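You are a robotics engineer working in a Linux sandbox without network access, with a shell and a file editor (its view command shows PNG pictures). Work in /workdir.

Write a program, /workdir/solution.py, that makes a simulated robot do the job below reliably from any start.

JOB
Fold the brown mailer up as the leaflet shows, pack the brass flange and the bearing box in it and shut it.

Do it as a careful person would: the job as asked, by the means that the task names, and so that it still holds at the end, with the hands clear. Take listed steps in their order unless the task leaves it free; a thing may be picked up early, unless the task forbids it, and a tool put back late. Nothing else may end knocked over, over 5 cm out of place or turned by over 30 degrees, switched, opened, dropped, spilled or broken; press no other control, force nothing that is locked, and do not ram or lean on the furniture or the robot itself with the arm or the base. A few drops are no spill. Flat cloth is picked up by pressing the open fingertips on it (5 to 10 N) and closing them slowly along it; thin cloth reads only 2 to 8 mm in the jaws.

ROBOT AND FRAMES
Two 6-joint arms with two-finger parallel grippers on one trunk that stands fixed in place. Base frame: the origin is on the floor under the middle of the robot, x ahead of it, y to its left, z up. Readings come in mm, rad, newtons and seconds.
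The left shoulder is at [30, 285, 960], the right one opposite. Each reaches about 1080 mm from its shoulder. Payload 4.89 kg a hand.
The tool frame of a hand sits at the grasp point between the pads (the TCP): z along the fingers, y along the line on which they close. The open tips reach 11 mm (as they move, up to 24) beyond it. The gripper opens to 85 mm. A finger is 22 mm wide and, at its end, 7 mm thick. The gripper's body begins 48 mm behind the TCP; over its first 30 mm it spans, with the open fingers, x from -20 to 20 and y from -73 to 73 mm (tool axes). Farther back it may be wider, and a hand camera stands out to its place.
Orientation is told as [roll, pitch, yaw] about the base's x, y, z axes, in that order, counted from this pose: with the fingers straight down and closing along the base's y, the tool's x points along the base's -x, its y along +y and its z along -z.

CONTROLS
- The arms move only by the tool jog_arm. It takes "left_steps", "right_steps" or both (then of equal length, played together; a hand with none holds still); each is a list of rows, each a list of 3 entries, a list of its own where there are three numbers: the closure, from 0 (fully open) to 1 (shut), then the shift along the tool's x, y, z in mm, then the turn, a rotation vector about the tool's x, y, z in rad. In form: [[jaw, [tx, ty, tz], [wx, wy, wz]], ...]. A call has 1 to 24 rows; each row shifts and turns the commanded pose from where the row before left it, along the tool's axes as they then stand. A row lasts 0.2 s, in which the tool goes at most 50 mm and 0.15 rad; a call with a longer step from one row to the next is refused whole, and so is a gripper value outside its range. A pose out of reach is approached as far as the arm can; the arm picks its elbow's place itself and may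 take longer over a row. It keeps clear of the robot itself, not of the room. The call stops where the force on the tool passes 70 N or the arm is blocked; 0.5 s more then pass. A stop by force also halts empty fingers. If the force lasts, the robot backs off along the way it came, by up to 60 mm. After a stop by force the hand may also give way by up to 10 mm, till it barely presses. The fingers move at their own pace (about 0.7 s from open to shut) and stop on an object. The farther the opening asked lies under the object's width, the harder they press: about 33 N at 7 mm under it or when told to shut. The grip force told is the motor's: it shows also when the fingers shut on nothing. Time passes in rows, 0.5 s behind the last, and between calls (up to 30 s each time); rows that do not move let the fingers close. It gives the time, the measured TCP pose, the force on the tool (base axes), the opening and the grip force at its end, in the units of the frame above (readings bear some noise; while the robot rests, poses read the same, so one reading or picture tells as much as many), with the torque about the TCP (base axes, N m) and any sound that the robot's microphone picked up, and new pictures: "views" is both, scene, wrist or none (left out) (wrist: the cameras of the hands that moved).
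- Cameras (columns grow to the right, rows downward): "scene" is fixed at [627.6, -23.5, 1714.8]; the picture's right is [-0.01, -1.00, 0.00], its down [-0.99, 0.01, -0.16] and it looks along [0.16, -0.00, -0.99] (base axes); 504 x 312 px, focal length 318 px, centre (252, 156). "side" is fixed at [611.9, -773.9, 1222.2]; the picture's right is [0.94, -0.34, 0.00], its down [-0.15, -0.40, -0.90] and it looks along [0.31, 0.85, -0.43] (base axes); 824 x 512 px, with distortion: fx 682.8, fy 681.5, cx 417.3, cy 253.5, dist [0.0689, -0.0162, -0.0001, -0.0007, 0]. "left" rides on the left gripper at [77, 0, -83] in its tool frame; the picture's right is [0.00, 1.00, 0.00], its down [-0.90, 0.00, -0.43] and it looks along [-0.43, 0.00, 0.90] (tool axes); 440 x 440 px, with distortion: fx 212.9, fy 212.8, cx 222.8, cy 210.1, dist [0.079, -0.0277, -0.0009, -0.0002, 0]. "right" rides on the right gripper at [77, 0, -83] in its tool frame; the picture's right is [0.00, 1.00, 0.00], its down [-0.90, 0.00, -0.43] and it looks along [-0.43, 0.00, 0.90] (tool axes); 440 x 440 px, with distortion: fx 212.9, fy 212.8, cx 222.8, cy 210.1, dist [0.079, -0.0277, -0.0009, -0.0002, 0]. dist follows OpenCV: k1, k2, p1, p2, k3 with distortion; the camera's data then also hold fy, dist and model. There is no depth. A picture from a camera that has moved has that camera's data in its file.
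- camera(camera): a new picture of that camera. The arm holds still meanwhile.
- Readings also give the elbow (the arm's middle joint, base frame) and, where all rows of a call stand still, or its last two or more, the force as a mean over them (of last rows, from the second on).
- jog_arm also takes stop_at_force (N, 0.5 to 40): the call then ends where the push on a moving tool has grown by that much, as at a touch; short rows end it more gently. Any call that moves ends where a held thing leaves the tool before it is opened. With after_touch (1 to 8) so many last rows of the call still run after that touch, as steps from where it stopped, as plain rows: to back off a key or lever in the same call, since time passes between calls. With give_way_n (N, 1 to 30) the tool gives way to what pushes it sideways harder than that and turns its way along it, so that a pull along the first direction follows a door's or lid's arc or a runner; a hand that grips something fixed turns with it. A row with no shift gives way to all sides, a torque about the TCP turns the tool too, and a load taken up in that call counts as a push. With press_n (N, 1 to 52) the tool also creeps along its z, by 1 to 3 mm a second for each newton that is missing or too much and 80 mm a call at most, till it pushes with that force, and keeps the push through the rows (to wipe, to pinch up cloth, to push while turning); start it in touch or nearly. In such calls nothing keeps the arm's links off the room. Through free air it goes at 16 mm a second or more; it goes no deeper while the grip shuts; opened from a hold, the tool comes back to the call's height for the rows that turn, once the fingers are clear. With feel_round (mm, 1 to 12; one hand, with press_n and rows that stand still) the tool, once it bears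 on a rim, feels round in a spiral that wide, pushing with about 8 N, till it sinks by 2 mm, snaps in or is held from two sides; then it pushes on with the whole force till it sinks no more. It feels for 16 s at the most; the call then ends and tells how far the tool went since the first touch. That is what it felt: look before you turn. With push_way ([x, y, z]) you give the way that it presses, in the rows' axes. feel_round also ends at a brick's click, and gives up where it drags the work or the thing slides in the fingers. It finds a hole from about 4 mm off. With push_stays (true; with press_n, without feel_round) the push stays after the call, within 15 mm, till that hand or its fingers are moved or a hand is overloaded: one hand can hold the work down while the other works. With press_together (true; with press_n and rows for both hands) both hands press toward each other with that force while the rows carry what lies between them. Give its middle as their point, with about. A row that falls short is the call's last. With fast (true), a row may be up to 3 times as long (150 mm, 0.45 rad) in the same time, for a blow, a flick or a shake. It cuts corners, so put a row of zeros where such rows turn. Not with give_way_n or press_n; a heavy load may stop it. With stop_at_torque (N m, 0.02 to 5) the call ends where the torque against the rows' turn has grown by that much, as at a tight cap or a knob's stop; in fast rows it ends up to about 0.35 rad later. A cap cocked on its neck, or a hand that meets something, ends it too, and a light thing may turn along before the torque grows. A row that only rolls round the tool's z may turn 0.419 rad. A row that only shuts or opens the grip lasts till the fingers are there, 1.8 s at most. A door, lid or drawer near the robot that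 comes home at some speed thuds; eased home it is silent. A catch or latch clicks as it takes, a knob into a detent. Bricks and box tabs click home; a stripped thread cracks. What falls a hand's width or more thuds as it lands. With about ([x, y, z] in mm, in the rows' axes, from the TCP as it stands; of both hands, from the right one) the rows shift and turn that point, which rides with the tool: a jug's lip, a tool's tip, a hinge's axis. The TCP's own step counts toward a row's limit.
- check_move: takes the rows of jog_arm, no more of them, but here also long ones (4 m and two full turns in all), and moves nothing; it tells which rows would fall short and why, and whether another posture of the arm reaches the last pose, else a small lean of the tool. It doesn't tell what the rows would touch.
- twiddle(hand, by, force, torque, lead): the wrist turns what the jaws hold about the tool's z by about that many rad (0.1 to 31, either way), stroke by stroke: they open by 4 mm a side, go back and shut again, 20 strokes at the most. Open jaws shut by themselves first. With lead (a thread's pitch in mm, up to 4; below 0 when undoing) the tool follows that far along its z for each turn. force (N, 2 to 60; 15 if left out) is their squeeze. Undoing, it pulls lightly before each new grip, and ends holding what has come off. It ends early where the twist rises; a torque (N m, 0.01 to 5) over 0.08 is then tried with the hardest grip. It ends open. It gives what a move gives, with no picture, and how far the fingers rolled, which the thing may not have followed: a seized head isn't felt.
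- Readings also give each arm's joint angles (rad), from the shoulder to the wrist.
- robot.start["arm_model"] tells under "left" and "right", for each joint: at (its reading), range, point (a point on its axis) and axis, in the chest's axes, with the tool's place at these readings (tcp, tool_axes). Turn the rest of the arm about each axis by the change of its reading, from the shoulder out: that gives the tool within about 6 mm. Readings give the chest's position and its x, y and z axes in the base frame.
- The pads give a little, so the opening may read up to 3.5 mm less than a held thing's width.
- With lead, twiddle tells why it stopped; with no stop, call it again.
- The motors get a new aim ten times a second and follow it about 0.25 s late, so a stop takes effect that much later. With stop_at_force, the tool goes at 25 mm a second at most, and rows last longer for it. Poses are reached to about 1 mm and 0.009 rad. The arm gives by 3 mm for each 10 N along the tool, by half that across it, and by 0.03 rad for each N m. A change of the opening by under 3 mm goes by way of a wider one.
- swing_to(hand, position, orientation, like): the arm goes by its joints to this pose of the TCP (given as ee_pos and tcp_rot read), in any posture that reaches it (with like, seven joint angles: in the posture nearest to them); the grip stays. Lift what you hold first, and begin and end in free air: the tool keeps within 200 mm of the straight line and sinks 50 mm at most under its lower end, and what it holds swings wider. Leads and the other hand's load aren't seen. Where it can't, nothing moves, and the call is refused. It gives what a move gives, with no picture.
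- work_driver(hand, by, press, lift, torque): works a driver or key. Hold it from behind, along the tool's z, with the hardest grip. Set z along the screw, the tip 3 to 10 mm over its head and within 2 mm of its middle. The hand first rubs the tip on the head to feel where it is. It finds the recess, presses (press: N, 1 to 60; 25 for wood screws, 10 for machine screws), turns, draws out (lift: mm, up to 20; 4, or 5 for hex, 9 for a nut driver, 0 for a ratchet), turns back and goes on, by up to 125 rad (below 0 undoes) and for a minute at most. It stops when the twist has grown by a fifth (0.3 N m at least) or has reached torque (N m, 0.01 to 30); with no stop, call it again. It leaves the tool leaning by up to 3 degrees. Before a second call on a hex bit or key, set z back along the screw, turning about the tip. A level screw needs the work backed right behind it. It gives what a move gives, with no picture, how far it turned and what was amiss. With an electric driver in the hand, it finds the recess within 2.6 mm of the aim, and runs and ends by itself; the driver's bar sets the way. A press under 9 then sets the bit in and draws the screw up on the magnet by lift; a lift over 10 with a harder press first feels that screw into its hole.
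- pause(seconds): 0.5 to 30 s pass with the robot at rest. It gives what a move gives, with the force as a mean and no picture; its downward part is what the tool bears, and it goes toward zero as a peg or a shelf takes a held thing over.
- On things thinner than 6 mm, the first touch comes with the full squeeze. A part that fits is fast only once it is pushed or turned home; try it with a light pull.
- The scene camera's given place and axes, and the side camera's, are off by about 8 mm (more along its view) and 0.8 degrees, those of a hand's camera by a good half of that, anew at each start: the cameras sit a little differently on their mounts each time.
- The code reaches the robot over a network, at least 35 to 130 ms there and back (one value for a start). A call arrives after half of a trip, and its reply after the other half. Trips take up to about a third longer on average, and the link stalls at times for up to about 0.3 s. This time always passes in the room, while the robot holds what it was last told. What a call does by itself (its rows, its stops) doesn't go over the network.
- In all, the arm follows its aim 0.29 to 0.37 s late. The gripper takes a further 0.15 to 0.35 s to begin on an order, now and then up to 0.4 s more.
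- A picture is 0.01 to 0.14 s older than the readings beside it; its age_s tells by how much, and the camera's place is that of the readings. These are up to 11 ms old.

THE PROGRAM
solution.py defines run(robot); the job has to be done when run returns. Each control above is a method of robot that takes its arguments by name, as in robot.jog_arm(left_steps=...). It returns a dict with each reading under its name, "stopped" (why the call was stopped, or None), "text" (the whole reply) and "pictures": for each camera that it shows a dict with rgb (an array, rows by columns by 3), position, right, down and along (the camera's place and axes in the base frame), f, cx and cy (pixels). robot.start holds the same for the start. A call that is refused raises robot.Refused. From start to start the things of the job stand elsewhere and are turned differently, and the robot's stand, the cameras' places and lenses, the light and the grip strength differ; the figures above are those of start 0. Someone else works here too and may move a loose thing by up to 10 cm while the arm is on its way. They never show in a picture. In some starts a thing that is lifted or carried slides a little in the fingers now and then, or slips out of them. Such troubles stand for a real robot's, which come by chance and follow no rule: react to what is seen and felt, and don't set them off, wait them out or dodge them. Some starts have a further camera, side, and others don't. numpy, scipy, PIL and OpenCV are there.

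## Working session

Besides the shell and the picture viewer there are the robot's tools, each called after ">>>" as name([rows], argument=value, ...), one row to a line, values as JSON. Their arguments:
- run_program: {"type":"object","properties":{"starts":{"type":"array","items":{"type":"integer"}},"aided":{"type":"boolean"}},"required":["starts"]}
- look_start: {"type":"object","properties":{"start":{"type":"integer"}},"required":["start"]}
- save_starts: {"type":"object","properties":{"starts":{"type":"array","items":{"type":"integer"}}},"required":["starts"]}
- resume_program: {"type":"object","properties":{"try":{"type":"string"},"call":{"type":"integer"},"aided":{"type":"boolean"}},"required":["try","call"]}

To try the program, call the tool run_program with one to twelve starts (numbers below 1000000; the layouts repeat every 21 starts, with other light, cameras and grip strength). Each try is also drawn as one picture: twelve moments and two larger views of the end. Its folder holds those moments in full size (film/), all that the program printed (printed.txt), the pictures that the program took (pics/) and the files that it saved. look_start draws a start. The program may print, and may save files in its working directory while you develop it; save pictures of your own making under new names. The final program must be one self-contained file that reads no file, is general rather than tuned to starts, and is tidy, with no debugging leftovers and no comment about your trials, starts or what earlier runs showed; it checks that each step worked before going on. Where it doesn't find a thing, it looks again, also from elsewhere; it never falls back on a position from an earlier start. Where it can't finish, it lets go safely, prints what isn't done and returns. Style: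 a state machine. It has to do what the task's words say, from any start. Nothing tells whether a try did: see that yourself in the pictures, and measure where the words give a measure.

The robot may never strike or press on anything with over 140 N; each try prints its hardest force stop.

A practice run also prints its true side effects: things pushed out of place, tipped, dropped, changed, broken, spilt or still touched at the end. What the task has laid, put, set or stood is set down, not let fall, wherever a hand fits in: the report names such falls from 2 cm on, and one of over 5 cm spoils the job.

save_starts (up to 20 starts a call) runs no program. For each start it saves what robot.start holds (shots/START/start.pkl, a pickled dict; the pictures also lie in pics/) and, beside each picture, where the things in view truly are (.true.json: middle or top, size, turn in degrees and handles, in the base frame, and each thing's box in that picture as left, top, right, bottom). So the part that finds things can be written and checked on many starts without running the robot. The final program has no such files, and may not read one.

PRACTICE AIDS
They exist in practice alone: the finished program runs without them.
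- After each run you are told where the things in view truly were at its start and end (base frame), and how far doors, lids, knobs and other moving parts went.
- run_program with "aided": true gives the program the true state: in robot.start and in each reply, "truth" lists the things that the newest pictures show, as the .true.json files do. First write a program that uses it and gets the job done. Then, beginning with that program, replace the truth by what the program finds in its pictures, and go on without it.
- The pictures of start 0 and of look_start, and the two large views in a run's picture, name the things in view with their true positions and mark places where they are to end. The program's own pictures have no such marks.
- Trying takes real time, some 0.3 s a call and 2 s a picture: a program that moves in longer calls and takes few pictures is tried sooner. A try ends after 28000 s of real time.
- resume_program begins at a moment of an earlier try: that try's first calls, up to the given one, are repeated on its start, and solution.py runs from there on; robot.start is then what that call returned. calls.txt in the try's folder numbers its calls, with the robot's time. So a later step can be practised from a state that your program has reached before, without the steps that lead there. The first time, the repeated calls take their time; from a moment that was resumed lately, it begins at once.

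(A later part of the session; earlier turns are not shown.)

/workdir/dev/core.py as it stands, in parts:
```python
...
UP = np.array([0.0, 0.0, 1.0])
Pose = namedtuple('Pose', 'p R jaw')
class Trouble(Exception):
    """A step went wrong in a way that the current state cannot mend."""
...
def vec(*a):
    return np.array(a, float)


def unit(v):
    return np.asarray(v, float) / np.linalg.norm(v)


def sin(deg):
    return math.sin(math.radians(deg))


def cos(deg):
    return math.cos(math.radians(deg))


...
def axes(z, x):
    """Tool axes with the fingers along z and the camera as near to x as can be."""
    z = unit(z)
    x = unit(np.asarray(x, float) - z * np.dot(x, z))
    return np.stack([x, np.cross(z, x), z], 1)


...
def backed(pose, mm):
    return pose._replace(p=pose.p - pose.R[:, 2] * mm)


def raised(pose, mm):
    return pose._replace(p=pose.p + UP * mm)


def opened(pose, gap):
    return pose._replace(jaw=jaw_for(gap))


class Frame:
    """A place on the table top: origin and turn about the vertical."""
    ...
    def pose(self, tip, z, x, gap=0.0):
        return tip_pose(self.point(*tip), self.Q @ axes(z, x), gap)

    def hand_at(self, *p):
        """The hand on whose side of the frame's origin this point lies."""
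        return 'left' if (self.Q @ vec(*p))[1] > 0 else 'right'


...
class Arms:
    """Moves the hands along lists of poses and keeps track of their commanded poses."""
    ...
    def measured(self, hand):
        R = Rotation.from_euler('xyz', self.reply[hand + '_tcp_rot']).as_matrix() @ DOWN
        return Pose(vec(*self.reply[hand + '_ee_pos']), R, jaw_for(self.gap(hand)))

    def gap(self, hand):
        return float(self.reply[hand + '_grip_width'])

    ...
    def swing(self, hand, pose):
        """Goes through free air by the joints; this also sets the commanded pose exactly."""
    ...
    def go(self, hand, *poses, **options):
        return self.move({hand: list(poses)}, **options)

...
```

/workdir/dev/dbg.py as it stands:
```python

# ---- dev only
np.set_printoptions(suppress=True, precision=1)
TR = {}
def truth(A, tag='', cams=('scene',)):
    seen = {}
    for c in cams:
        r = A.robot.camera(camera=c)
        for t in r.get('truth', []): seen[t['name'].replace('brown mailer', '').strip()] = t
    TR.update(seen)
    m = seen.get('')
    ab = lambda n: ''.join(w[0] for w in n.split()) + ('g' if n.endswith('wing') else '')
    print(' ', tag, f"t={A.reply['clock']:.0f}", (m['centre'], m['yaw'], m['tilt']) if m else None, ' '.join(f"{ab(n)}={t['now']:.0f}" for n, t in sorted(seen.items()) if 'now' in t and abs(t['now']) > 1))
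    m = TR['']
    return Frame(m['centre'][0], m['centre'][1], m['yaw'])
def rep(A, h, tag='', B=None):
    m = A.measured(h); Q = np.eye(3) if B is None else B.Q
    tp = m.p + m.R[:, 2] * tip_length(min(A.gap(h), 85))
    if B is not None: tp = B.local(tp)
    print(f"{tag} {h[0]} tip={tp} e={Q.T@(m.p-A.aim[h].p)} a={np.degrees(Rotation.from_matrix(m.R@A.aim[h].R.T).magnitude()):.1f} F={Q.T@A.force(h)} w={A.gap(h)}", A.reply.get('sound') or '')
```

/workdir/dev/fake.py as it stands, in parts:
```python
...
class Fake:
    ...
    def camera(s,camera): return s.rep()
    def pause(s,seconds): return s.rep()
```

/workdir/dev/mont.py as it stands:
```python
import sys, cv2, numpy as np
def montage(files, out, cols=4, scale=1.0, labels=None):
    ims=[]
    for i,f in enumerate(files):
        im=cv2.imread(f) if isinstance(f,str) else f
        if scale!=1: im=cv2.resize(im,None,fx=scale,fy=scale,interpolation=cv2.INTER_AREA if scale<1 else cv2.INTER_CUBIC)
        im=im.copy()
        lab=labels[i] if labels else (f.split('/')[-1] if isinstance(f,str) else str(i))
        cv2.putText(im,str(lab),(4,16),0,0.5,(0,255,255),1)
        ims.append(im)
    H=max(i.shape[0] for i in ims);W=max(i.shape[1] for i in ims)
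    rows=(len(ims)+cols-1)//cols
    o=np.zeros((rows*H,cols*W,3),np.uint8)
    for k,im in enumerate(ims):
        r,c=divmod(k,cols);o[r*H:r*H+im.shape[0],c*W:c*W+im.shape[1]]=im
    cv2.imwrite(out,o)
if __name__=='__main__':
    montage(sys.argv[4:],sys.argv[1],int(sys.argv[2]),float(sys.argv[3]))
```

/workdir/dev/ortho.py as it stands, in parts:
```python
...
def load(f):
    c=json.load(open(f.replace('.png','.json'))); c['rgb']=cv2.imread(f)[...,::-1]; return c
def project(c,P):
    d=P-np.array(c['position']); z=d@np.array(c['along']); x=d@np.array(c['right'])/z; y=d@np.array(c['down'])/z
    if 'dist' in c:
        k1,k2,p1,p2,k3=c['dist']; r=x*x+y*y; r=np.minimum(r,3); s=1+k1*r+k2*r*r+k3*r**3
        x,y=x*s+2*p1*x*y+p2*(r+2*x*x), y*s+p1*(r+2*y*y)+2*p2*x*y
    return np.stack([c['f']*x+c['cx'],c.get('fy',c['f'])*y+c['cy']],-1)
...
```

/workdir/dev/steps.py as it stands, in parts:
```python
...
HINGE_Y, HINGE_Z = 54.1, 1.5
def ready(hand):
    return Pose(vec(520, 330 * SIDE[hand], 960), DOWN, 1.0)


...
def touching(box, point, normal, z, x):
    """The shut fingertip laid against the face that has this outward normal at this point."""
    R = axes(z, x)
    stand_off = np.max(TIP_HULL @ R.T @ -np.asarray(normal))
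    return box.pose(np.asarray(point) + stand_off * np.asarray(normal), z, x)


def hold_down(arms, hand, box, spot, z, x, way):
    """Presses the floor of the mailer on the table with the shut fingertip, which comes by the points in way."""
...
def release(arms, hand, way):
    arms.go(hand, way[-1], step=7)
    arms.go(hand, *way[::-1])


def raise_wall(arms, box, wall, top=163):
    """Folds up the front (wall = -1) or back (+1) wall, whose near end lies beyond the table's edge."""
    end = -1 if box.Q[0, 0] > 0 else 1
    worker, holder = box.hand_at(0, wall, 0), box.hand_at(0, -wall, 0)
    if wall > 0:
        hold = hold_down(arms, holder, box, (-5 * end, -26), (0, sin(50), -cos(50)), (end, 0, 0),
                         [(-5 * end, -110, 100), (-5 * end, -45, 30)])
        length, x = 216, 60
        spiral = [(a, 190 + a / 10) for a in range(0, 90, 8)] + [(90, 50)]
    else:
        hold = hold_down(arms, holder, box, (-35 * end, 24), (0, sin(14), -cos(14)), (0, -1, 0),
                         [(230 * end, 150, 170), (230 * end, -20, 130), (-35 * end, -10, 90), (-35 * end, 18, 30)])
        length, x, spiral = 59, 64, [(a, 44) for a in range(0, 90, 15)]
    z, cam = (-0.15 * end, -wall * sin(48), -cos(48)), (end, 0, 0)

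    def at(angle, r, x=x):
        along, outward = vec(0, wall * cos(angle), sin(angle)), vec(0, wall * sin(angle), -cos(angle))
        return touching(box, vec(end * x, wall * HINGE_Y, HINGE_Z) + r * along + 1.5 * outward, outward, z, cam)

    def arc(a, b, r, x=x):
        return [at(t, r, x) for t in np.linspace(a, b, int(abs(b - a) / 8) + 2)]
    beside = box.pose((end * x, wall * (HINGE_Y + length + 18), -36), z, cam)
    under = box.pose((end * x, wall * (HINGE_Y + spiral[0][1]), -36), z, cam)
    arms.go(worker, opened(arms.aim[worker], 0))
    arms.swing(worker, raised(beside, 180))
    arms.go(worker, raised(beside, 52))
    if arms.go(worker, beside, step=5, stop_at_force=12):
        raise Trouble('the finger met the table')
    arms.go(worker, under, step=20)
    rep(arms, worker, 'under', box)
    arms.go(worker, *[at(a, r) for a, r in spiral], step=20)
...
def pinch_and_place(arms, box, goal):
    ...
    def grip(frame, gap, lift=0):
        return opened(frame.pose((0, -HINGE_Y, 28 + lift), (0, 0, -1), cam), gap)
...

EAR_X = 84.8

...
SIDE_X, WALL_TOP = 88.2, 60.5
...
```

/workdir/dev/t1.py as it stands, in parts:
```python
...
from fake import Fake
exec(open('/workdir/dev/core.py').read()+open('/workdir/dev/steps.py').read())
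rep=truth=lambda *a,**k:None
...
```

>>> resume_program(try="025_start8", call=204, aided=true)

```text
start 8: the program ran to its end; ended at 359 s after 13 calls; force stops 0; side effects: sp mailer is still touched; picture: runs/026_start8/film.png
truly, at the start (base frame, mm): brown mailer middle [761.0, -11.0, 741.0], turned -74.0 degrees; brass flange middle [670.0, -281.0, 748.0], turned 34.0 degrees; brown mailer inside top [765.0, -9.0, 743.0], turned -74.0 degrees; bearing box middle [901.0, 258.0, 749.0], turned 98.0 degrees; brown mailer left inner wall middle [710.0, 165.0, 741.0], turned to 0.0 degrees (shut 90.0, open 0.0); brown mailer left wall top middle [719.0, 134.0, 741.0], turned to 0.0 degrees (shut 90.0, open 0.0); brown mailer left outer wall middle [728.0, 103.0, 741.0], turned to -0.0 degrees (shut 90.0, open 0.0); brown mailer left front ear middle [652.0, 70.0, 741.0], turned to -0.0 degrees (shut 90.0, open 0.0); brown mailer left back ear middle [810.0, 117.0, 741.0], turned to 0.0 degrees (shut 90.0, open 0.0); brown mailer front wall middle [682.0, -34.0, 741.0], turned to 0.0 degrees (shut 90.0, open 0.0); brown mailer left lid wing middle [893.0, 131.0, 741.0], turned to 0.0 degrees (shut 90.0, open 0.0); brown mailer right front ear middle [713.0, -138.0, 741.0], turned to -0.0 degrees (shut 90.0, open 0.0); brown mailer back wall middle [842.0, 13.0, 741.0], turned to -0.0 degrees (shut 90.0, open 0.0); brown mailer right inner wall middle [813.0, -186.0, 741.0], turned to 0.0 degrees (shut 90.0, open 0.0); brown mailer right wall top middle [804.0, -155.0, 741.0], turned to 0.0 degrees (shut 90.0, open 0.0); brown mailer right outer wall middle [795.0, -124.0, 741.0], turned to -0.0 degrees (shut 90.0, open 0.0)
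truly, at the end (base frame, mm): brown mailer middle [605.0, -1.0, 741.0], turned -90.0 degrees; brass flange middle [670.0, -281.0, 748.0], turned 34.0 degrees; brown mailer inside top [609.0, -1.0, 743.0], turned -90.0 degrees; bearing box middle [901.0, 258.0, 749.0], turned 98.0 degrees; brown mailer right wall top middle [605.0, -86.0, 801.0], turned to 86.9 degrees (shut 90.0, open 0.0); brown mailer left front ear middle [574.0, 87.0, 770.0], turned to 84.6 degrees (shut 90.0, open 0.0); brown mailer left back ear middle [638.0, 88.0, 771.0], turned to 82.0 degrees (shut 90.0, open 0.0); brown mailer right lid wing middle [668.0, -99.0, 853.0], turned to 0.2 degrees (shut 90.0, open 0.0); brown mailer front wall middle [550.0, -1.0, 771.0], turned to 87.8 degrees (shut 90.0, open 0.0); brown mailer back wall middle [661.0, -1.0, 771.0], turned to 85.7 degrees (shut 90.0, open 0.0); brown mailer right inner wall middle [605.0, -82.0, 772.0], turned to 92.4 degrees (shut 90.0, open 0.0); brown mailer right outer wall middle [605.0, -89.0, 771.0], turned to 89.5 degrees (shut 90.0, open 0.0); brown mailer left outer wall middle [605.0, 117.0, 742.0], turned to 0.1 degrees (shut 90.0, open 0.0); brown mailer right front ear middle [574.0, -86.0, 770.0], turned to 89.4 degrees (shut 90.0, open 0.0); brown mailer lid middle [669.0, -1.0, 853.0], turned to -1.1 degrees (shut 90.0, open 0.0); brown mailer left wall top middle [605.0, 150.0, 742.0], turned to -0.1 degrees (shut 90.0, open 0.0)
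truly, parts that move: brown mailer left inner wall turns from 90 (shut) to 0 (open) degrees: 0 at the start, -0.1 to 0 on the way, -0.1 at the end; brown mailer left wall top turns from 90 (shut) to 0 (open) degrees: 0 at the start, -0.1 to 0 on the way, -0.1 at the end; brown mailer left outer wall turns from 90 (shut) to 0 (open) degrees: -0 at the start, -0 to 0.1 on the way, 0.1 at the end; brown mailer left front ear turns from 90 (shut) to 0 (open) degrees: -0 at the start, -0 to 84.7 on the way, 84.6 at the end; brown mailer left back ear turns from 90 (shut) to 0 (open) degrees: 0 at the start, 0 to 82.1 on the way, 82 at the end; brown mailer front wall turns from 90 (shut) to 0 (open) degrees: 0 at the start, 0 to 91.4 on the way, 87.8 at the end; brown mailer left lid wing turns from 90 (shut) to 0 (open) degrees: 0 at the start, 0 to 0.2 on the way, 0.2 at the end; brown mailer right front ear turns from 90 (shut) to 0 (open) degrees: -0 at the start, -0 to 90.1 on the way, 89.4 at the end
  A t=348 ([605.0, -1.0, 741.0], -90.0, 0) bw=86 fw=88 lbe=82 lfe=85 l=-1 rbe=90 rfe=90 riw=100 row=90 rwt=79
   SOUND heard: click, click
down r tip=[83.5  0.9 62.5] e=[-1.5  0.9  0.5] a=0.1 F=[0.3 0.9 0.4] w=0.1 
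  d t=353 ([605.0, -1.0, 741.0], -90.0, 0) bw=86 fw=88 lbe=82 lfe=85 l=-1 rbe=89 rfe=90 riw=99 row=90 rwt=80
down r tip=[83.3  1.  62.3] e=[-1.7  1.   3.3] a=0.1 F=[ 1.2 -1.9  3.5] w=0.1 
  d t=354 ([605.0, -1.0, 741.0], -90.0, 0) bw=86 fw=88 lbe=82 lfe=85 l=-1 rbe=90 rfe=90 riw=99 row=90 rwt=80
down r tip=[82.9  1.1 62.1] e=[-2.1  1.1  6.1] a=0.1 F=[-0.3 -1.6 10.4] w=0.1 
  d t=356 ([605.0, -1.0, 741.0], -90.0, 0) bw=86 fw=88 lbe=82 lfe=85 l=-1 rbe=90 rfe=90 riw=99 row=90 rwt=81
down r tip=[83.1  1.  61.5] e=[-1.9  0.9  8.5] a=0.2 F=[ 0.1 -3.  16.6] w=0.1 
  d t=357 ([605.0, -1.0, 741.0], -90.0, 0) bw=86 fw=88 lbe=82 lfe=85 l=-1 rbe=90 rfe=90 riw=93 row=90 rwt=87
['chest axes', 'chest position', 'clock', 'left_contact_force', 'left_ee_pos', 'left_elbow', 'left_finger_force', 'left_grip_width', 'left_joint angles', 'left_mean force', 'left_tcp_rot', 'left_torque', 'pictures', "right joints allow a turn about the tool's z of", 'right_contact_force', 'right_ee_pos', 'right_elbow', 'right_finger_force', 'right_grip_width', 'right_joint angles', 'right_mean force', 'right_tcp_rot', 'right_torque', 'stopped', 'text', 'truth']
  d t=359 ([605.0, -1.0, 741.0], -90.0, 0) bw=86 fw=88 lbe=82 lfe=85 l=-1 rbe=89 rfe=89 riw=92 row=90 rwt=87
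```

```bash
cd /workdir
python3 - <<'EOF'
s=open('dev/steps.py').read()
s=s[:s.index("EAR_X = 84.8")]
s=s.replace("under = box.pose((end * x, wall * (HINGE_Y + spiral[0][1]), -36), z, cam)","under = box.pose((end * x, wall * (HINGE_Y + length - 15), -36), z, cam)")
s=s.replace("[(a, 190 + a / 10) for a in range(0, 90, 8)]","[(a, 196) for a in range(0, 90, 8)]")
s+='''EAR_X, SIDE_X, WALL_TOP = 84.8, 88.2, 62.0


def hold_floor(arms, box, end):
    """Holds the mailer down with the hand that is not at this end."""
    return hold_down(arms, box.hand_at(-end, 0, 0), box, (-34 * end, 4), (end * sin(14), sin(12), -cos(14)), (-end, 0, 0),
                     [(-80 * end, -40, 170), (-48 * end, -8, 70)])


def fold_ears(arms, box, end, top=146):
    """Folds in the two ears at one end (end = sign of X)."""
    worker, holder = box.hand_at(end, 0, 0), box.hand_at(-end, 0, 0)
    hold = hold_floor(arms, box, end)
    z, cam = (-end * sin(55), 0, -cos(55)), (0, -1, 0)
    arms.go(worker, opened(arms.aim[worker], 0))
    for wall in (1, -1):
        def at(angle):
            along, outward = vec(end * cos(angle), -wall * sin(angle), 0), vec(end * sin(angle), wall * cos(angle), 0)
            return touching(box, vec(end * EAR_X, wall * (HINGE_Y + 2), 22) + 31 * along + 1.5 * outward, outward, z, cam)
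        first = at(-42)
        outside = first._replace(p=first.p + box.Q @ vec(end * 55, wall * 5, 8))
        if wall > 0:
            arms.swing(worker, raised(backed(outside, 40), 110))
        arms.go(worker, backed(outside, 30), outside, first, step=30)
        arms.go(worker, *[at(a) for a in np.linspace(-42, top, 16)[1:]], rest=2)
        arms.reply = arms.robot.pause(seconds=5)
        arms.go(worker, *[at(a) for a in np.linspace(top, 65, 6)], backed(at(65), 75), step=30)
        truth(arms, 'free', ('side',))
    arms.go(worker, raised(arms.aim[worker], 100))
    release(arms, holder, hold)
    for h in (worker, holder):
        arms.swing(h, ready(h))


def true_up_walls(arms, box, end):
    """Pushes the front and back walls upright: leaning out, they lift the ears into the side wall's way."""
    worker = box.hand_at(end, 0, 0)
    for wall in (-1, 1):
        z, cam = (-end * sin(55), -0.35 * wall, -cos(55)), (0, -1, 0)

        def at(angle):
            along, outward = vec(0, wall * cos(angle), sin(angle)), vec(0, wall * sin(angle), -cos(angle))
            return touching(box, vec(end * 70, wall * HINGE_Y, HINGE_Z) + 36 * along + 1.5 * outward, outward, z, cam)
        if wall < 0:
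            arms.swing(worker, raised(backed(at(62), 120), 60))
        arms.go(worker, backed(at(62), 110), at(62), step=30)
        arms.go(worker, at(80), at(88), at(94), step=6, rest=2)
        rep(arms, worker, 'nudge', box)
        arms.go(worker, at(65), step=10)
        arms.go(worker, backed(at(65), 110), step=30)
    truth(arms, 'nudged', ('side',))


def fold_side(arms, box, end, nudge):
    """Raises the side wall at one end and rolls its inner half over, into the slots."""
    worker, holder = box.hand_at(end, 0, 0), box.hand_at(-end, 0, 0)
    hold = hold_floor(arms, box, end)
    arms.go(worker, opened(arms.aim[worker], 0))
    z, cam, y = (-end * sin(48), 0.15, -cos(48)), (0, -1, 0), -37
    beside = box.pose((end * 232, y, -36), z, cam)
    if nudge:
        true_up_walls(arms, box, end)
        arms.go(worker, raised(beside, 130))
    else:
        arms.swing(worker, raised(beside, 180))

    def at(angle, r, y=y):
        along, outward = vec(end * cos(angle), 0, sin(angle)), vec(end * sin(angle), 0, -cos(angle))
        return touching(box, vec(end * SIDE_X, y, HINGE_Z) + r * along + 1.5 * outward, outward, z, cam)

    def astride(tilt, x, height, gap):
        inward = vec(-end * cos(tilt), 0, sin(tilt))
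        return box.pose(vec(end * x, -3, height) + inward * gap / 2, (-end * sin(tilt), 0.08, -cos(tilt)), cam, gap)
    arms.go(worker, raised(beside, 52))
    if arms.go(worker, beside, step=5, stop_at_force=12):
        raise Trouble('the finger met the table')
    arms.go(worker, box.pose((end * 197, y, -36), z, cam), step=20)
    rep(arms, worker, 'under', box)
    arms.go(worker, *[at(a, 105 - a / 6) for a in range(0, 61, 10)], at(72, 88, y / 2), at(72, 78, -3), step=20)
    truth(arms, 'up', ('side',))
    arms.grip(worker, 52)
    arms.go(worker, *[astride(*p, 52) for p in ((60, 104, 54), (60, 90, 52), (45, 90, 48), (30, 90, 42), (18, 90, 35), (8, 90, 28))],
            step=10, twist=0.08)
    truth(arms, 'rolled', ('side',))
    for p in ((6, 90, 26, 40), (4, 90, 26, 28), (2, 90, 26, 18), (0, 90, 26, 10), (0, 87.5, 26, 5)):
        arms.go(worker, astride(*p), step=10, twist=0.08, rest=2)
    rep(arms, worker, 'pinch', box); truth(arms, 'pinch', ('side',))
    arms.go(worker, astride(0, 98, 26, 26), rest=2)
    truth(arms, 'open', ('side',))
    arms.go(worker, astride(0, 98, 80, 26), step=25)

    def top(height):
        return box.pose((end * EAR_X, 0, height), (0, 0.08, -1), cam)
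    arms.go(worker, top(80), rest=2)
    arms.go(worker, top(WALL_TOP + 5), top(WALL_TOP - 11), step=5, rest=2)
    rep(arms, worker, 'top', box); truth(arms, 'top', ('side',))
    arms.go(worker, top(WALL_TOP + 8), step=7)
    arms.go(worker, top(170))
    release(arms, holder, hold)
    for h in (worker, holder):
        arms.swing(h, ready(h))
'''
open('dev/steps.py','w').write(s)
EOF
grep -n "16[0-9]\.[0-9] s" runs/021_start8/calls.txt | tr '\n' ';'
cat > dev/m4.py <<'EOF'

def run(robot):
    A = Arms(robot)
    B = truth(A, 'front')
    pinch_and_place(A, B, Frame(583 + 12, 0, -90))
    B = truth(A, 'A', ('scene', 'side'))
    fold_ears(A, B, 1)
    B = truth(A, 'A', ('scene', 'side'))
    fold_ears(A, B, -1)
    B = truth(A, 'A', ('scene', 'side'))
    fold_side(A, B, 1, True)
    B = truth(A, 'A', ('scene', 'side'))
    if TR['right outer wall']['now'] < 85: return
    fold_side(A, B, -1, False)
    B = truth(A, 'A', ('scene', 'side'))
EOF
cat dev/core.py dev/dbg.py dev/steps.py dev/m4.py > solution.py
```

```text
90:90 160.9 s swing_to;91:91 164.4 s swing_to;92:92 164.5 s camera;93:93 166.1 s jog_arm;94:94 167.6 s swing_to;95:95 169.5 s jog_arm;
```

>>> resume_program(try="021_start8", call=91, aided=true)

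```text
start 8: the program ran to its end; ended at 365 s after 105 calls; force stops 0; side effects: none; picture: runs/027_start8/film.png
truly, at the start (base frame, mm): brown mailer middle [761.0, -11.0, 741.0], turned -74.0 degrees; brass flange middle [670.0, -281.0, 748.0], turned 34.0 degrees; brown mailer inside top [765.0, -9.0, 743.0], turned -74.0 degrees; bearing box middle [901.0, 258.0, 749.0], turned 98.0 degrees; brown mailer left inner wall middle [710.0, 165.0, 741.0], turned to 0.0 degrees (shut 90.0, open 0.0); brown mailer left wall top middle [719.0, 134.0, 741.0], turned to 0.0 degrees (shut 90.0, open 0.0); brown mailer left outer wall middle [728.0, 103.0, 741.0], turned to -0.0 degrees (shut 90.0, open 0.0); brown mailer left front ear middle [652.0, 70.0, 741.0], turned to -0.0 degrees (shut 90.0, open 0.0); brown mailer left back ear middle [810.0, 117.0, 741.0], turned to 0.0 degrees (shut 90.0, open 0.0); brown mailer front wall middle [682.0, -34.0, 741.0], turned to 0.0 degrees (shut 90.0, open 0.0); brown mailer left lid wing middle [893.0, 131.0, 741.0], turned to 0.0 degrees (shut 90.0, open 0.0); brown mailer right front ear middle [713.0, -138.0, 741.0], turned to -0.0 degrees (shut 90.0, open 0.0); brown mailer back wall middle [842.0, 13.0, 741.0], turned to -0.0 degrees (shut 90.0, open 0.0); brown mailer right inner wall middle [813.0, -186.0, 741.0], turned to 0.0 degrees (shut 90.0, open 0.0); brown mailer right wall top middle [804.0, -155.0, 741.0], turned to 0.0 degrees (shut 90.0, open 0.0); brown mailer right outer wall middle [795.0, -124.0, 741.0], turned to -0.0 degrees (shut 90.0, open 0.0)
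truly, at the end (base frame, mm): brown mailer middle [598.0, 1.0, 741.0], turned -90.0 degrees; brass flange middle [670.0, -281.0, 748.0], turned 34.0 degrees; brown mailer inside top [602.0, 1.0, 743.0], turned -90.0 degrees; bearing box middle [901.0, 258.0, 749.0], turned 98.0 degrees; brown mailer left inner wall middle [597.0, 184.0, 742.0], turned to -0.1 degrees (shut 90.0, open 0.0); brown mailer right wall top middle [599.0, -124.0, 791.0], turned to 47.4 degrees (shut 90.0, open 0.0); brown mailer left lid wing middle [661.0, 100.0, 853.0], turned to 0.2 degrees (shut 90.0, open 0.0); brown mailer left wall top middle [597.0, 152.0, 742.0], turned to -0.1 degrees (shut 90.0, open 0.0); brown mailer right lid wing middle [662.0, -97.0, 853.0], turned to 0.2 degrees (shut 90.0, open 0.0); brown mailer right inner wall middle [599.0, -96.0, 803.0], turned to 64.3 degrees (shut 90.0, open 0.0); brown mailer right outer wall middle [599.0, -106.0, 765.0], turned to 51.3 degrees (shut 90.0, open 0.0); brown mailer left front ear middle [563.0, 88.0, 772.0], turned to 83.5 degrees (shut 90.0, open 0.0); brown mailer right front ear middle [565.0, -87.0, 772.0], turned to 84.7 degrees (shut 90.0, open 0.0); brown mailer left outer wall middle [597.0, 119.0, 742.0], turned to 0.2 degrees (shut 90.0, open 0.0); brown mailer left back ear middle [630.0, 89.0, 772.0], turned to 81.7 degrees (shut 90.0, open 0.0); brown mailer right back ear middle [632.0, -86.0, 772.0], turned to 83.9 degrees (shut 90.0, open 0.0)
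truly, parts that move: brown mailer left inner wall turns from 90 (shut) to 0 (open) degrees: 0 at the start, -0.1 to 0 on the way, -0.1 at the end; brown mailer left wall top turns from 90 (shut) to 0 (open) degrees: 0 at the start, -0.1 to 0 on the way, -0.1 at the end; brown mailer left outer wall turns from 90 (shut) to 0 (open) degrees: -0 at the start, -2 to 0.2 on the way, 0.2 at the end; brown mailer left front ear turns from 90 (shut) to 0 (open) degrees: -0 at the start, -41.1 to 143 on the way, 83.5 at the end; brown mailer left back ear turns from 90 (shut) to 0 (open) degrees: 0 at the start, -28.1 to 140.2 on the way, 81.7 at the end; brown mailer front wall turns from 90 (shut) to 0 (open) degrees: 0 at the start, -0.1 to 150.1 on the way, 82.6 at the end; brown mailer left lid wing turns from 90 (shut) to 0 (open) degrees: 0 at the start, 0 to 0.2 on the way, 0.2 at the end; brown mailer right front ear turns from 90 (shut) to 0 (open) degrees: -0 at the start, -41.1 to 144.8 on the way, 84.7 at the end
  front t=164 ([615.0, -23.0, 741.0], -1.0, 0) bw=86 fw=88 lbe=-12 lfe=-20 low=-2 rfe=-20
pinch r tip=[ -1.3 -53.   28.4] e=[-1.3  1.1  0.5] a=0.3 F=[ 0.6  0.4 -0.4] w=2.8 
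  A t=185 ([596.0, 0.0, 741.0], -90.0, 0) lbe=-12 lfe=-20 rbe=-12 rfe=-20
hold l tip=[-32.8   3.6   4.5] e=[ 1.   0.8 10.3] a=0.4 F=[-2.6 -5.  25. ] w=0.1 
  free t=213 ([596.0, 0.0, 741.0], -90.0, 0) bw=79 fw=81 lbe=-12 lfe=-20 rbe=84
  free t=228 ([597.0, 0.0, 741.0], -90.0, 0) bw=79 fw=80 lbe=-12 lfe=-20 rfe=85
  A t=237 ([597.0, 0.0, 741.0], -90.0, 0) lbe=-12 lfe=-20 rbe=84 rfe=85
hold r tip=[34.1  4.7  4.8] e=[ 0.2  0.6 10.6] a=0.6 F=[ 2.  -2.7 20.1] w=0.1 
  free t=264 ([597.0, 0.0, 741.0], -90.0, 0) bw=80 fw=80 lbe=82 rbe=84 rfe=85
  free t=279 ([597.0, 0.0, 741.0], -90.0, 0) bw=80 fw=80 lfe=84 rbe=84 rfe=85
  A t=289 ([597.0, 0.0, 741.0], -90.0, 0) lbe=82 lfe=84 rbe=84 rfe=85
hold l tip=[-33.6   5.4   4.7] e=[ 0.2  2.1 10.4] a=0.7 F=[ 0.5 -0.8 25.9] w=0.1 
nudge r tip=[ 70.7 -63.1  38. ] e=[ 0.7 -0.7 -0.1] a=0.2 F=[ 3.8 -5.4  0.9] w=0.1 
nudge r tip=[71.4 63.4 38.2] e=[1.4 0.9 0.1] a=0.3 F=[ 0.2  3.7 -0.2] w=0.1 
  nudged t=319 ([597.0, -1.0, 741.0], -90.0, 0) bw=87 fw=82 lbe=82 lfe=84 rbe=84 rfe=85
under r tip=[198.4 -36.8 -36.3] e=[ 1.4  0.3 -0.3] a=0.3 F=[0.  0.  0.4] w=0.1 
  up t=331 ([597.0, -1.0, 741.0], -90.0, 0) bw=85 fw=82 lbe=82 lfe=84 rbe=86 rfe=85 riw=4 row=67 rwt=4
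  rolled t=338 ([597.0, 0.0, 741.0], -90.0, 0) bw=85 fw=83 lbe=82 lfe=84 rbe=90 rfe=90 riw=36 row=90 rwt=84
STOP stopped in row 2 (right hand): the held thing left the tool; the commanded pose is now the measured one
pinch r tip=[84.5 -2.  26.9] e=[-0.7  1.   1. ] a=0.5 F=[0.9 0.4 2.4] w=9.1 
  pinch t=347 ([598.0, 1.0, 741.0], -90.0, 0) bw=85 fw=83 lbe=82 lfe=84 rbe=90 rfe=90 riw=111 row=90 rwt=70
  open t=349 ([598.0, 1.0, 741.0], -90.0, 0) bw=85 fw=83 lbe=82 lfe=84 rbe=90 rfe=90 riw=109 row=90 rwt=69
top r tip=[82.3  0.5 63.1] e=[-2.6  0.6 12.1] a=0.6 F=[ 1.7 -8.6 28.7] w=0.1 
  top t=355 ([598.0, 1.0, 741.0], -90.0, 0) bw=85 fw=83 lbe=82 lfe=84 rbe=90 rfe=90 riw=109 row=90 rwt=70
  A t=365 ([598.0, 1.0, 741.0], -90.0, 0) lbe=82 lfe=84 rbe=84 rfe=85 riw=64 row=51 rwt=47
```

```bash
cd /workdir; head -22 runs/027_start8/printed.txt | cut -c1-160; tail -4 runs/027_start8/calls.txt
```

```text
  front t=164 ([615.0, -23.0, 741.0], -1.0, 0) bw=86 fw=88 lbe=-12 lfe=-20 low=-2 rfe=-20
pinch r tip=[ -1.3 -53.   28.4] e=[-1.3  1.1  0.5] a=0.3 F=[ 0.6  0.4 -0.4] w=2.8 
  A t=185 ([596.0, 0.0, 741.0], -90.0, 0) lbe=-12 lfe=-20 rbe=-12 rfe=-20
hold l tip=[-32.8   3.6   4.5] e=[ 1.   0.8 10.3] a=0.4 F=[-2.6 -5.  25. ] w=0.1 
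  free t=213 ([596.0, 0.0, 741.0], -90.0, 0) bw=79 fw=81 lbe=-12 lfe=-20 rbe=84
  free t=228 ([597.0, 0.0, 741.0], -90.0, 0) bw=79 fw=80 lbe=-12 lfe=-20 rfe=85
  A t=237 ([597.0, 0.0, 741.0], -90.0, 0) lbe=-12 lfe=-20 rbe=84 rfe=85
hold r tip=[34.1  4.7  4.8] e=[ 0.2  0.6 10.6] a=0.6 F=[ 2.  -2.7 20.1] w=0.1 
  free t=264 ([597.0, 0.0, 741.0], -90.0, 0) bw=80 fw=80 lbe=82 rbe=84 rfe=85
  free t=279 ([597.0, 0.0, 741.0], -90.0, 0) bw=80 fw=80 lfe=84 rbe=84 rfe=85
  A t=289 ([597.0, 0.0, 741.0], -90.0, 0) lbe=82 lfe=84 rbe=84 rfe=85
hold l tip=[-33.6   5.4   4.7] e=[ 0.2  2.1 10.4] a=0.7 F=[ 0.5 -0.8 25.9] w=0.1 
nudge r tip=[ 70.7 -63.1  38. ] e=[ 0.7 -0.7 -0.1] a=0.2 F=[ 3.8 -5.4  0.9] w=0.1 
nudge r tip=[71.4 63.4 38.2] e=[1.4 0.9 0.1] a=0.3 F=[ 0.2  3.7 -0.2] w=0.1 
  nudged t=319 ([597.0, -1.0, 741.0], -90.0, 0) bw=87 fw=82 lbe=82 lfe=84 rbe=84 rfe=85
under r tip=[198.4 -36.8 -36.3] e=[ 1.4  0.3 -0.3] a=0.3 F=[0.  0.  0.4] w=0.1 
  up t=331 ([597.0, -1.0, 741.0], -90.0, 0) bw=85 fw=82 lbe=82 lfe=84 rbe=86 rfe=85 riw=4 row=67 rwt=4
  rolled t=338 ([597.0, 0.0, 741.0], -90.0, 0) bw=85 fw=83 lbe=82 lfe=84 rbe=90 rfe=90 riw=36 row=90 rwt=84
STOP stopped in row 2 (right hand): the held thing left the tool; the commanded pose is now the measured one
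pinch r tip=[84.5 -2.  26.9] e=[-0.7  1.   1. ] a=0.5 F=[0.9 0.4 2.4] w=9.1 
  pinch t=347 ([598.0, 1.0, 741.0], -90.0, 0) bw=85 fw=83 lbe=82 lfe=84 rbe=90 rfe=90 riw=111 row=90 rwt=70
  open t=349 ([598.0, 1.0, 741.0], -90.0, 0) bw=85 fw=83 lbe=82 lfe=84 rbe=90 rfe=90 riw=109 row=90 rwt=69
193 362.4 s swing_to
194 364.6 s swing_to
195 364.8 s camera
196 364.9 s camera
```

```bash
cd /workdir; cat shots/8/pics/000_side.json; cat > dev/m5.py <<'EOF'

def run(robot):
    import pickle
    A = Arms(robot)
    c = robot.start['pictures']['side']
    pos, al = vec(*c['position']), vec(*c['along'])
    h = 'left' if pos[1] > 0 else 'right'
    d = unit(al * (1, 1, 0))
    p = pos + al * 430 - UP * 60
    out = []
    for x, gaps in ((d, (0, 30, 45, 64, 85)), (np.cross(UP, d), (0,))):
        if x[0] > 0 and abs(x[0]) > 0.8: x = -x
        A.swing(h, Pose(p, axes((0, 0, -1), x), 0))
        for g in gaps:
            A.grip(h, g, rest=4)
            m = A.measured(h)
            out.append((g, A.gap(h), m.p, m.R, robot.camera(camera='side')['pictures']['side']))
    pickle.dump(out, open('grip.pkl', 'wb'))
EOF
cat dev/core.py dev/dbg.py dev/steps.py dev/m5.py > solution.py
```

```text
{"position": [398.6, 728.9, 1099.0], "right": [-0.9093, -0.4162, 0.0], "down": [-0.1176, 0.257, -0.9592], "along": [0.3992, -0.8722, -0.2827], "f": 682.8, "cx": 417.3, "cy": 253.5, "fy": 681.5, "dist": [0.0689, -0.0162, -0.0001, -0.0007, 0], "model": "radial", "age_s": 0.116}
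```

>>> run_program(starts=[8], aided=true)

```text
start 8: the program ran to its end; ended at 21 s after 14 calls; force stops 0; side effects: none; picture: runs/028_start8/film.png
truly, at the start (base frame, mm): brown mailer middle [761.0, -11.0, 741.0], turned -74.0 degrees; brass flange middle [670.0, -281.0, 748.0], turned 34.0 degrees; brown mailer inside top [765.0, -9.0, 743.0], turned -74.0 degrees; bearing box middle [901.0, 258.0, 749.0], turned 98.0 degrees; brown mailer left inner wall middle [710.0, 165.0, 741.0], turned to 0.0 degrees (shut 90.0, open 0.0); brown mailer left wall top middle [719.0, 134.0, 741.0], turned to 0.0 degrees (shut 90.0, open 0.0); brown mailer left outer wall middle [728.0, 103.0, 741.0], turned to -0.0 degrees (shut 90.0, open 0.0); brown mailer left front ear middle [652.0, 70.0, 741.0], turned to -0.0 degrees (shut 90.0, open 0.0); brown mailer left back ear middle [810.0, 117.0, 741.0], turned to 0.0 degrees (shut 90.0, open 0.0); brown mailer front wall middle [682.0, -34.0, 741.0], turned to 0.0 degrees (shut 90.0, open 0.0); brown mailer left lid wing middle [893.0, 131.0, 741.0], turned to 0.0 degrees (shut 90.0, open 0.0); brown mailer right front ear middle [713.0, -138.0, 741.0], turned to -0.0 degrees (shut 90.0, open 0.0); brown mailer back wall middle [842.0, 13.0, 741.0], turned to -0.0 degrees (shut 90.0, open 0.0); brown mailer right inner wall middle [813.0, -186.0, 741.0], turned to 0.0 degrees (shut 90.0, open 0.0); brown mailer right wall top middle [804.0, -155.0, 741.0], turned to 0.0 degrees (shut 90.0, open 0.0); brown mailer right outer wall middle [795.0, -124.0, 741.0], turned to -0.0 degrees (shut 90.0, open 0.0)
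truly, at the end (base frame, mm): brown mailer middle [761.0, -11.0, 741.0], turned -74.0 degrees; brass flange middle [670.0, -281.0, 748.0], turned 34.0 degrees; brown mailer inside top [765.0, -9.0, 743.0], turned -74.0 degrees; bearing box middle [901.0, 258.0, 749.0], turned 98.0 degrees; brown mailer left inner wall middle [710.0, 165.0, 741.0], turned to 0.0 degrees (shut 90.0, open 0.0); brown mailer left wall top middle [719.0, 134.0, 741.0], turned to 0.0 degrees (shut 90.0, open 0.0); brown mailer left front ear middle [652.0, 70.0, 741.0], turned to -0.0 degrees (shut 90.0, open 0.0); brown mailer left outer wall middle [728.0, 103.0, 741.0], turned to -0.0 degrees (shut 90.0, open 0.0); brown mailer right front ear middle [713.0, -138.0, 741.0], turned to -0.0 degrees (shut 90.0, open 0.0); brown mailer right inner wall middle [813.0, -186.0, 741.0], turned to 0.0 degrees (shut 90.0, open 0.0); brown mailer right wall top middle [804.0, -155.0, 741.0], turned to 0.0 degrees (shut 90.0, open 0.0); brown mailer left back ear middle [810.0, 117.0, 741.0], turned to 0.0 degrees (shut 90.0, open 0.0); brown mailer right outer wall middle [795.0, -124.0, 741.0], turned to -0.0 degrees (shut 90.0, open 0.0); folded blue shorts middle [772.0, 665.0, 764.0], turned -89.0 degrees; brown mailer front wall middle [682.0, -34.0, 741.0], turned to 0.0 degrees (shut 90.0, open 0.0); folded blue shorts middle [765.0, 668.0, 748.0], turned -91.0 degrees
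truly, parts that move: brown mailer left inner wall turns from 90 (shut) to 0 (open) degrees: 0 at the start, 0 to 0 on the way, 0 at the end; brown mailer left wall top turns from 90 (shut) to 0 (open) degrees: 0 at the start, 0 to 0 on the way, 0 at the end; brown mailer left outer wall turns from 90 (shut) to 0 (open) degrees: -0 at the start, -0 to -0 on the way, -0 at the end; brown mailer left front ear turns from 90 (shut) to 0 (open) degrees: -0 at the start, -0 to -0 on the way, -0 at the end; brown mailer left back ear turns from 90 (shut) to 0 (open) degrees: 0 at the start, 0 to 0 on the way, 0 at the end; brown mailer front wall turns from 90 (shut) to 0 (open) degrees: 0 at the start, 0 to 0 on the way, 0 at the end; brown mailer left lid wing turns from 90 (shut) to 0 (open) degrees: 0 at the start, 0 to 0 on the way, 0 at the end; brown mailer right front ear turns from 90 (shut) to 0 (open) degrees: -0 at the start, -0 to -0 on the way, -0 at the end
```

```bash
cd /workdir; python3 - <<'EOF'
import pickle,sys,cv2,numpy as np,math
sys.path.insert(0,'dev')
from ortho import project
from mont import montage
out=pickle.load(open('runs/028_start8/grip.pkl','rb'))
ims=[];s=2.2
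for k,(g,w,p,R,c) in enumerate(out):
    tl=math.sqrt(57.15 ** 2 - (min(w,85) / 2 - 5.44) ** 2) - 32.56
    U,V=np.meshgrid(np.arange(-95,95,1/s),np.arange(165,-12,-1/s))
    ax=R[:,1] if k<5 else R[:,0]
    P=p+R[:,2]*tl+U[...,None]*ax-V[...,None]*R[:,2]
    uv=project(c,P).astype(np.float32)
    im=cv2.remap(np.ascontiguousarray(c['rgb'][...,::-1]),uv[...,0],uv[...,1],cv2.INTER_CUBIC)
    im=(255*(im/255.)**0.6).astype(np.uint8)
    for u in range(-80,81,20):
        cv2.putText(im,str(u),(int((u+95)*s)-10,im.shape[0]-2),0,0.35,(0,0,255))
        for v in range(0,161,20): cv2.circle(im,(int((u+95)*s),int((165-v)*s)),1,(0,255,255),-1)
    for v in range(0,161,20): cv2.putText(im,str(v),(0,int((165-v)*s)+4),0,0.35,(0,0,255))
    ims.append(im)
montage(ims,'view/a.png',3,1,[o[1] for o in out])
EOF
```

```text
(no output)
```

View /workdir/view/a.png

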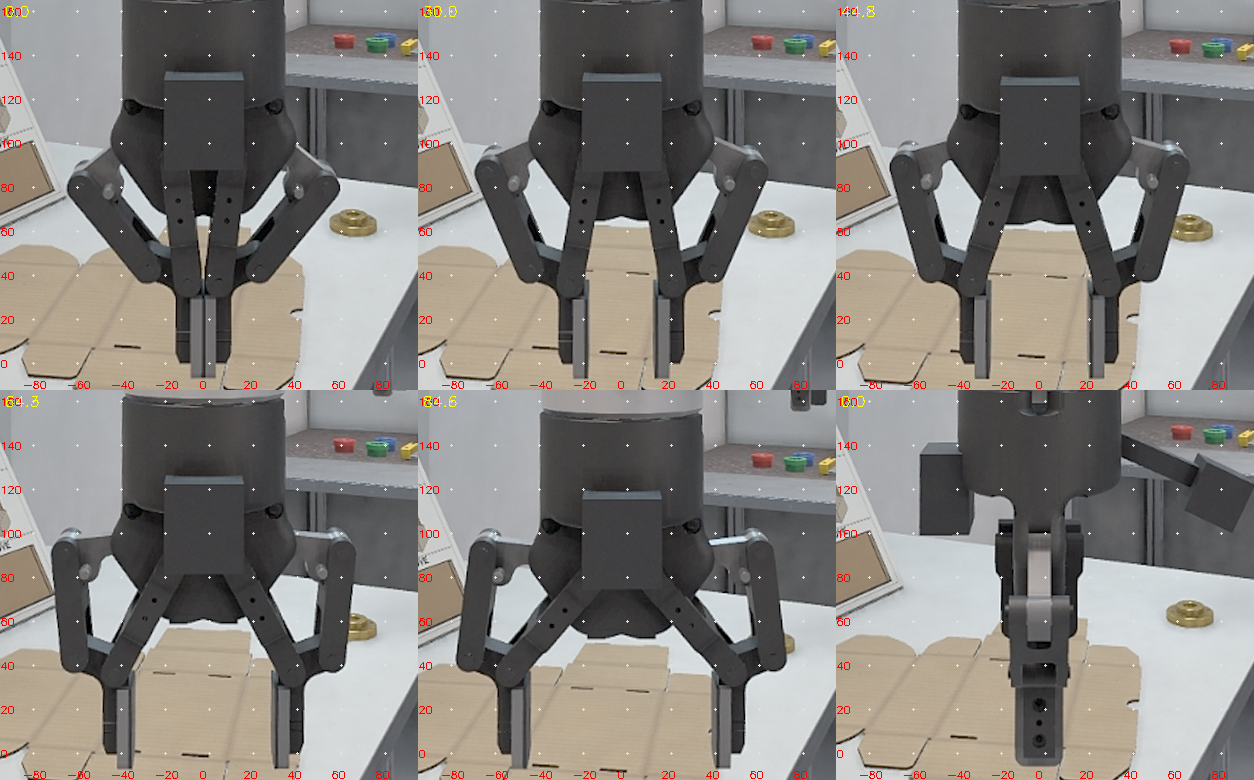

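```bash
cd /workdir
python3 - <<'EOF'
s=open('dev/steps.py').read()
s=s.replace("""(-34 * end, 4), (end * sin(14), sin(12), -cos(14)), (-end, 0, 0),
                     [(-80 * end, -40, 170), (-48 * end, -8, 70)])""","""(-27 * end, 4), (end * sin(8), sin(8), -1), (-end * cos(50), -sin(50), 0),
                     [(-70 * end, -40, 170), (-34 * end, -4, 70)])""")
old=s[s.index("    for p in ((6, 90, 26, 40)"):s.index("    arms.go(worker, astride(0, 98, 26, 26), rest=2)")]
new='''    for p in ((6, 90, 27, 40), (4, 90, 27, 28), (2, 90, 28, 18)):
        arms.go(worker, astride(*p), step=10, twist=0.08, rest=2)
    for gap, h in ((9, 26), (6, 24), (9, 23), (12, 22)):
        arms.go(worker, astride(0, EAR_X + gap / 2, h, gap), step=10, twist=0.08, rest=4)
        rep(arms, worker, f'pinch {gap}', box); truth(arms, 'pinch', ('side',))
'''
s=s.replace(old,new)
open('dev/steps.py','w').write(s)
EOF
grep -E " 28[0-9]\.[0-9] s" runs/027_start8/calls.txt | tr '\n' ';'
cat > dev/m4.py <<'EOF'

def run(robot):
    A = Arms(robot)
    B = truth(A, 'A', ('scene', 'side'))
    fold_side(A, B, 1, True)
    B = truth(A, 'A', ('scene', 'side'))
    if TR['right outer wall']['now'] < 85: return
    fold_side(A, B, -1, False)
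    B = truth(A, 'A', ('scene', 'side'))
EOF
cat dev/core.py dev/dbg.py dev/steps.py dev/m4.py > solution.py
```

```text
144 281.2 s jog_arm;145 282.6 s jog_arm;146 284.6 s jog_arm;147 286.6 s swing_to;148 288.9 s swing_to;149 289.0 s camera;150 289.1 s camera;
```

>>> resume_program(try="027_start8", call=148, aided=true)

```text
start 8: the program ran to its end; ended at 364 s after 52 calls; force stops 0; side effects: none; picture: runs/029_start8/film.png
truly, at the start (base frame, mm): brown mailer middle [761.0, -11.0, 741.0], turned -74.0 degrees; brass flange middle [670.0, -281.0, 748.0], turned 34.0 degrees; brown mailer inside top [765.0, -9.0, 743.0], turned -74.0 degrees; bearing box middle [901.0, 258.0, 749.0], turned 98.0 degrees; brown mailer left inner wall middle [710.0, 165.0, 741.0], turned to 0.0 degrees (shut 90.0, open 0.0); brown mailer left wall top middle [719.0, 134.0, 741.0], turned to 0.0 degrees (shut 90.0, open 0.0); brown mailer left outer wall middle [728.0, 103.0, 741.0], turned to -0.0 degrees (shut 90.0, open 0.0); brown mailer left front ear middle [652.0, 70.0, 741.0], turned to -0.0 degrees (shut 90.0, open 0.0); brown mailer left back ear middle [810.0, 117.0, 741.0], turned to 0.0 degrees (shut 90.0, open 0.0); brown mailer front wall middle [682.0, -34.0, 741.0], turned to 0.0 degrees (shut 90.0, open 0.0); brown mailer left lid wing middle [893.0, 131.0, 741.0], turned to 0.0 degrees (shut 90.0, open 0.0); brown mailer right front ear middle [713.0, -138.0, 741.0], turned to -0.0 degrees (shut 90.0, open 0.0); brown mailer back wall middle [842.0, 13.0, 741.0], turned to -0.0 degrees (shut 90.0, open 0.0); brown mailer right inner wall middle [813.0, -186.0, 741.0], turned to 0.0 degrees (shut 90.0, open 0.0); brown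 mailer right wall top middle [804.0, -155.0, 741.0], turned to 0.0 degrees (shut 90.0, open 0.0); brown mailer right outer wall middle [795.0, -124.0, 741.0], turned to -0.0 degrees (shut 90.0, open 0.0)
truly, at the end (base frame, mm): brown mailer middle [596.0, 0.0, 741.0], turned -90.0 degrees; brass flange middle [670.0, -281.0, 748.0], turned 34.0 degrees; brown mailer inside top [600.0, 0.0, 743.0], turned -90.0 degrees; bearing box middle [901.0, 258.0, 749.0], turned 98.0 degrees; brown mailer left inner wall middle [596.0, 183.0, 742.0], turned to -0.1 degrees (shut 90.0, open 0.0); brown mailer right wall top middle [597.0, -125.0, 790.0], turned to 55.8 degrees (shut 90.0, open 0.0); brown mailer right inner wall middle [597.0, -100.0, 809.0], turned to 40.3 degrees (shut 90.0, open 0.0); brown mailer right lid wing middle [657.0, -99.0, 853.0], turned to 0.2 degrees (shut 90.0, open 0.0); brown mailer left lid wing middle [657.0, 98.0, 853.0], turned to 0.2 degrees (shut 90.0, open 0.0); brown mailer left wall top middle [596.0, 151.0, 742.0], turned to -0.1 degrees (shut 90.0, open 0.0); brown mailer right outer wall middle [597.0, -108.0, 764.0], turned to 50.1 degrees (shut 90.0, open 0.0); brown mailer right front ear middle [565.0, -88.0, 771.0], turned to 84.0 degrees (shut 90.0, open 0.0); brown mailer left front ear middle [565.0, 87.0, 771.0], turned to 83.5 degrees (shut 90.0, open 0.0); brown mailer left outer wall middle [596.0, 118.0, 742.0], turned to 0.1 degrees (shut 90.0, open 0.0); brown mailer left back ear middle [629.0, 88.0, 771.0], turned to 81.7 degrees (shut 90.0, open 0.0); brown mailer right back ear middle [629.0, -88.0, 771.0], turned to 83.8 degrees (shut 90.0, open 0.0)
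truly, parts that move: brown mailer left inner wall turns from 90 (shut) to 0 (open) degrees: 0 at the start, -0.1 to 0 on the way, -0.1 at the end; brown mailer left wall top turns from 90 (shut) to 0 (open) degrees: 0 at the start, -0.1 to 0 on the way, -0.1 at the end; brown mailer left outer wall turns from 90 (shut) to 0 (open) degrees: -0 at the start, -1.8 to 0.1 on the way, 0.1 at the end; brown mailer left front ear turns from 90 (shut) to 0 (open) degrees: -0 at the start, -20.2 to 143 on the way, 83.5 at the end; brown mailer left back ear turns from 90 (shut) to 0 (open) degrees: 0 at the start, -12.1 to 140.2 on the way, 81.7 at the end; brown mailer front wall turns from 90 (shut) to 0 (open) degrees: 0 at the start, 0 to 92.6 on the way, 87.2 at the end; brown mailer left lid wing turns from 90 (shut) to 0 (open) degrees: 0 at the start, 0 to 0.2 on the way, 0.2 at the end; brown mailer right front ear turns from 90 (shut) to 0 (open) degrees: -0 at the start, -20.2 to 144.8 on the way, 84 at the end
  A t=289 ([597.0, 0.0, 741.0], -90.0, 0) lbe=82 lfe=84 rbe=84 rfe=85
hold l tip=[-26.9   5.6   3.9] e=[ 0.   1.8 11.3] a=0.4 F=[-1.6 -0.4 27.8] w=0.0 
nudge r tip=[ 70.5 -63.6  38.7] e=[ 0.5 -1.2  0.7] a=0.3 F=[ 0.3 -4.5  0.1] w=0.3 
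nudge r tip=[71.1 63.5 38.2] e=[1.1 1.1 0.1] a=0.3 F=[0.4 4.  0.3] w=0.3 
  nudged t=318 ([597.0, 0.0, 741.0], -90.0, 0) bw=87 fw=89 lbe=82 lfe=84 rbe=84 rfe=85
under r tip=[198.3 -36.1 -36.5] e=[ 1.3  1.  -0.4] a=0.2 F=[ 0.2 -0.1  0.9] w=0.3 
  up t=328 ([597.0, 0.0, 741.0], -90.0, 0) bw=85 fw=87 lbe=82 lfe=84 rbe=86 rfe=87 riw=4 row=67 rwt=4
  rolled t=335 ([597.0, 0.0, 741.0], -90.0, 0) bw=85 fw=87 lbe=82 lfe=84 rbe=90 rfe=90 riw=21 row=90 rwt=97
pinch 9 r tip=[81.  -2.9 28.6] e=[-3.2  0.1  2.4] a=1.3 F=[-8.  -0.1  2.8] w=19.6 
  pinch t=341 ([597.0, -1.0, 741.0], -90.0, 0) bw=86 fw=87 lbe=82 lfe=84 rbe=89 rfe=89 riw=68 row=89 rwt=94
pinch 6 r tip=[81.2 -2.7 28.6] e=[-3.   0.3  4.5] a=1.3 F=[-6.7 -1.9 10.4] w=19.2 
  pinch t=343 ([597.0, -1.0, 741.0], -90.0, 0) bw=86 fw=87 lbe=82 lfe=84 rbe=89 rfe=89 riw=69 row=89 rwt=93
pinch 9 r tip=[81.4 -2.6 28.6] e=[-2.8  0.4  5.5] a=1.3 F=[-6.2 -1.3 11.7] w=19.2 
  pinch t=345 ([597.0, -1.0, 741.0], -90.0, 0) bw=86 fw=87 lbe=82 lfe=84 rbe=89 rfe=89 riw=70 row=89 rwt=92
pinch 12 r tip=[81.7 -2.8 28.8] e=[-2.6  0.3  6.7] a=1.1 F=[-6.8 -2.8 14.2] w=19.2 
  pinch t=347 ([597.0, -1.0, 741.0], -90.0, 0) bw=86 fw=87 lbe=82 lfe=84 rbe=89 rfe=89 riw=71 row=89 rwt=92
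  open t=348 ([598.0, -1.0, 741.0], -90.0, 0) bw=86 fw=87 lbe=82 lfe=84 rbe=89 rfe=89 riw=71 row=89 rwt=92
top r tip=[83.2 -0.4 62. ] e=[-1.4 -0.4 11. ] a=0.4 F=[-0.2 -6.3 24.6] w=0.2 
  top t=354 ([598.0, -1.0, 741.0], -90.0, 0) bw=86 fw=87 lbe=82 lfe=84 rbe=87 rfe=85 riw=55 row=50 rwt=65
  A t=364 ([596.0, 0.0, 741.0], -90.0, 0) lbe=82 lfe=84 rbe=84 rfe=84 riw=40 row=50 rwt=56
```

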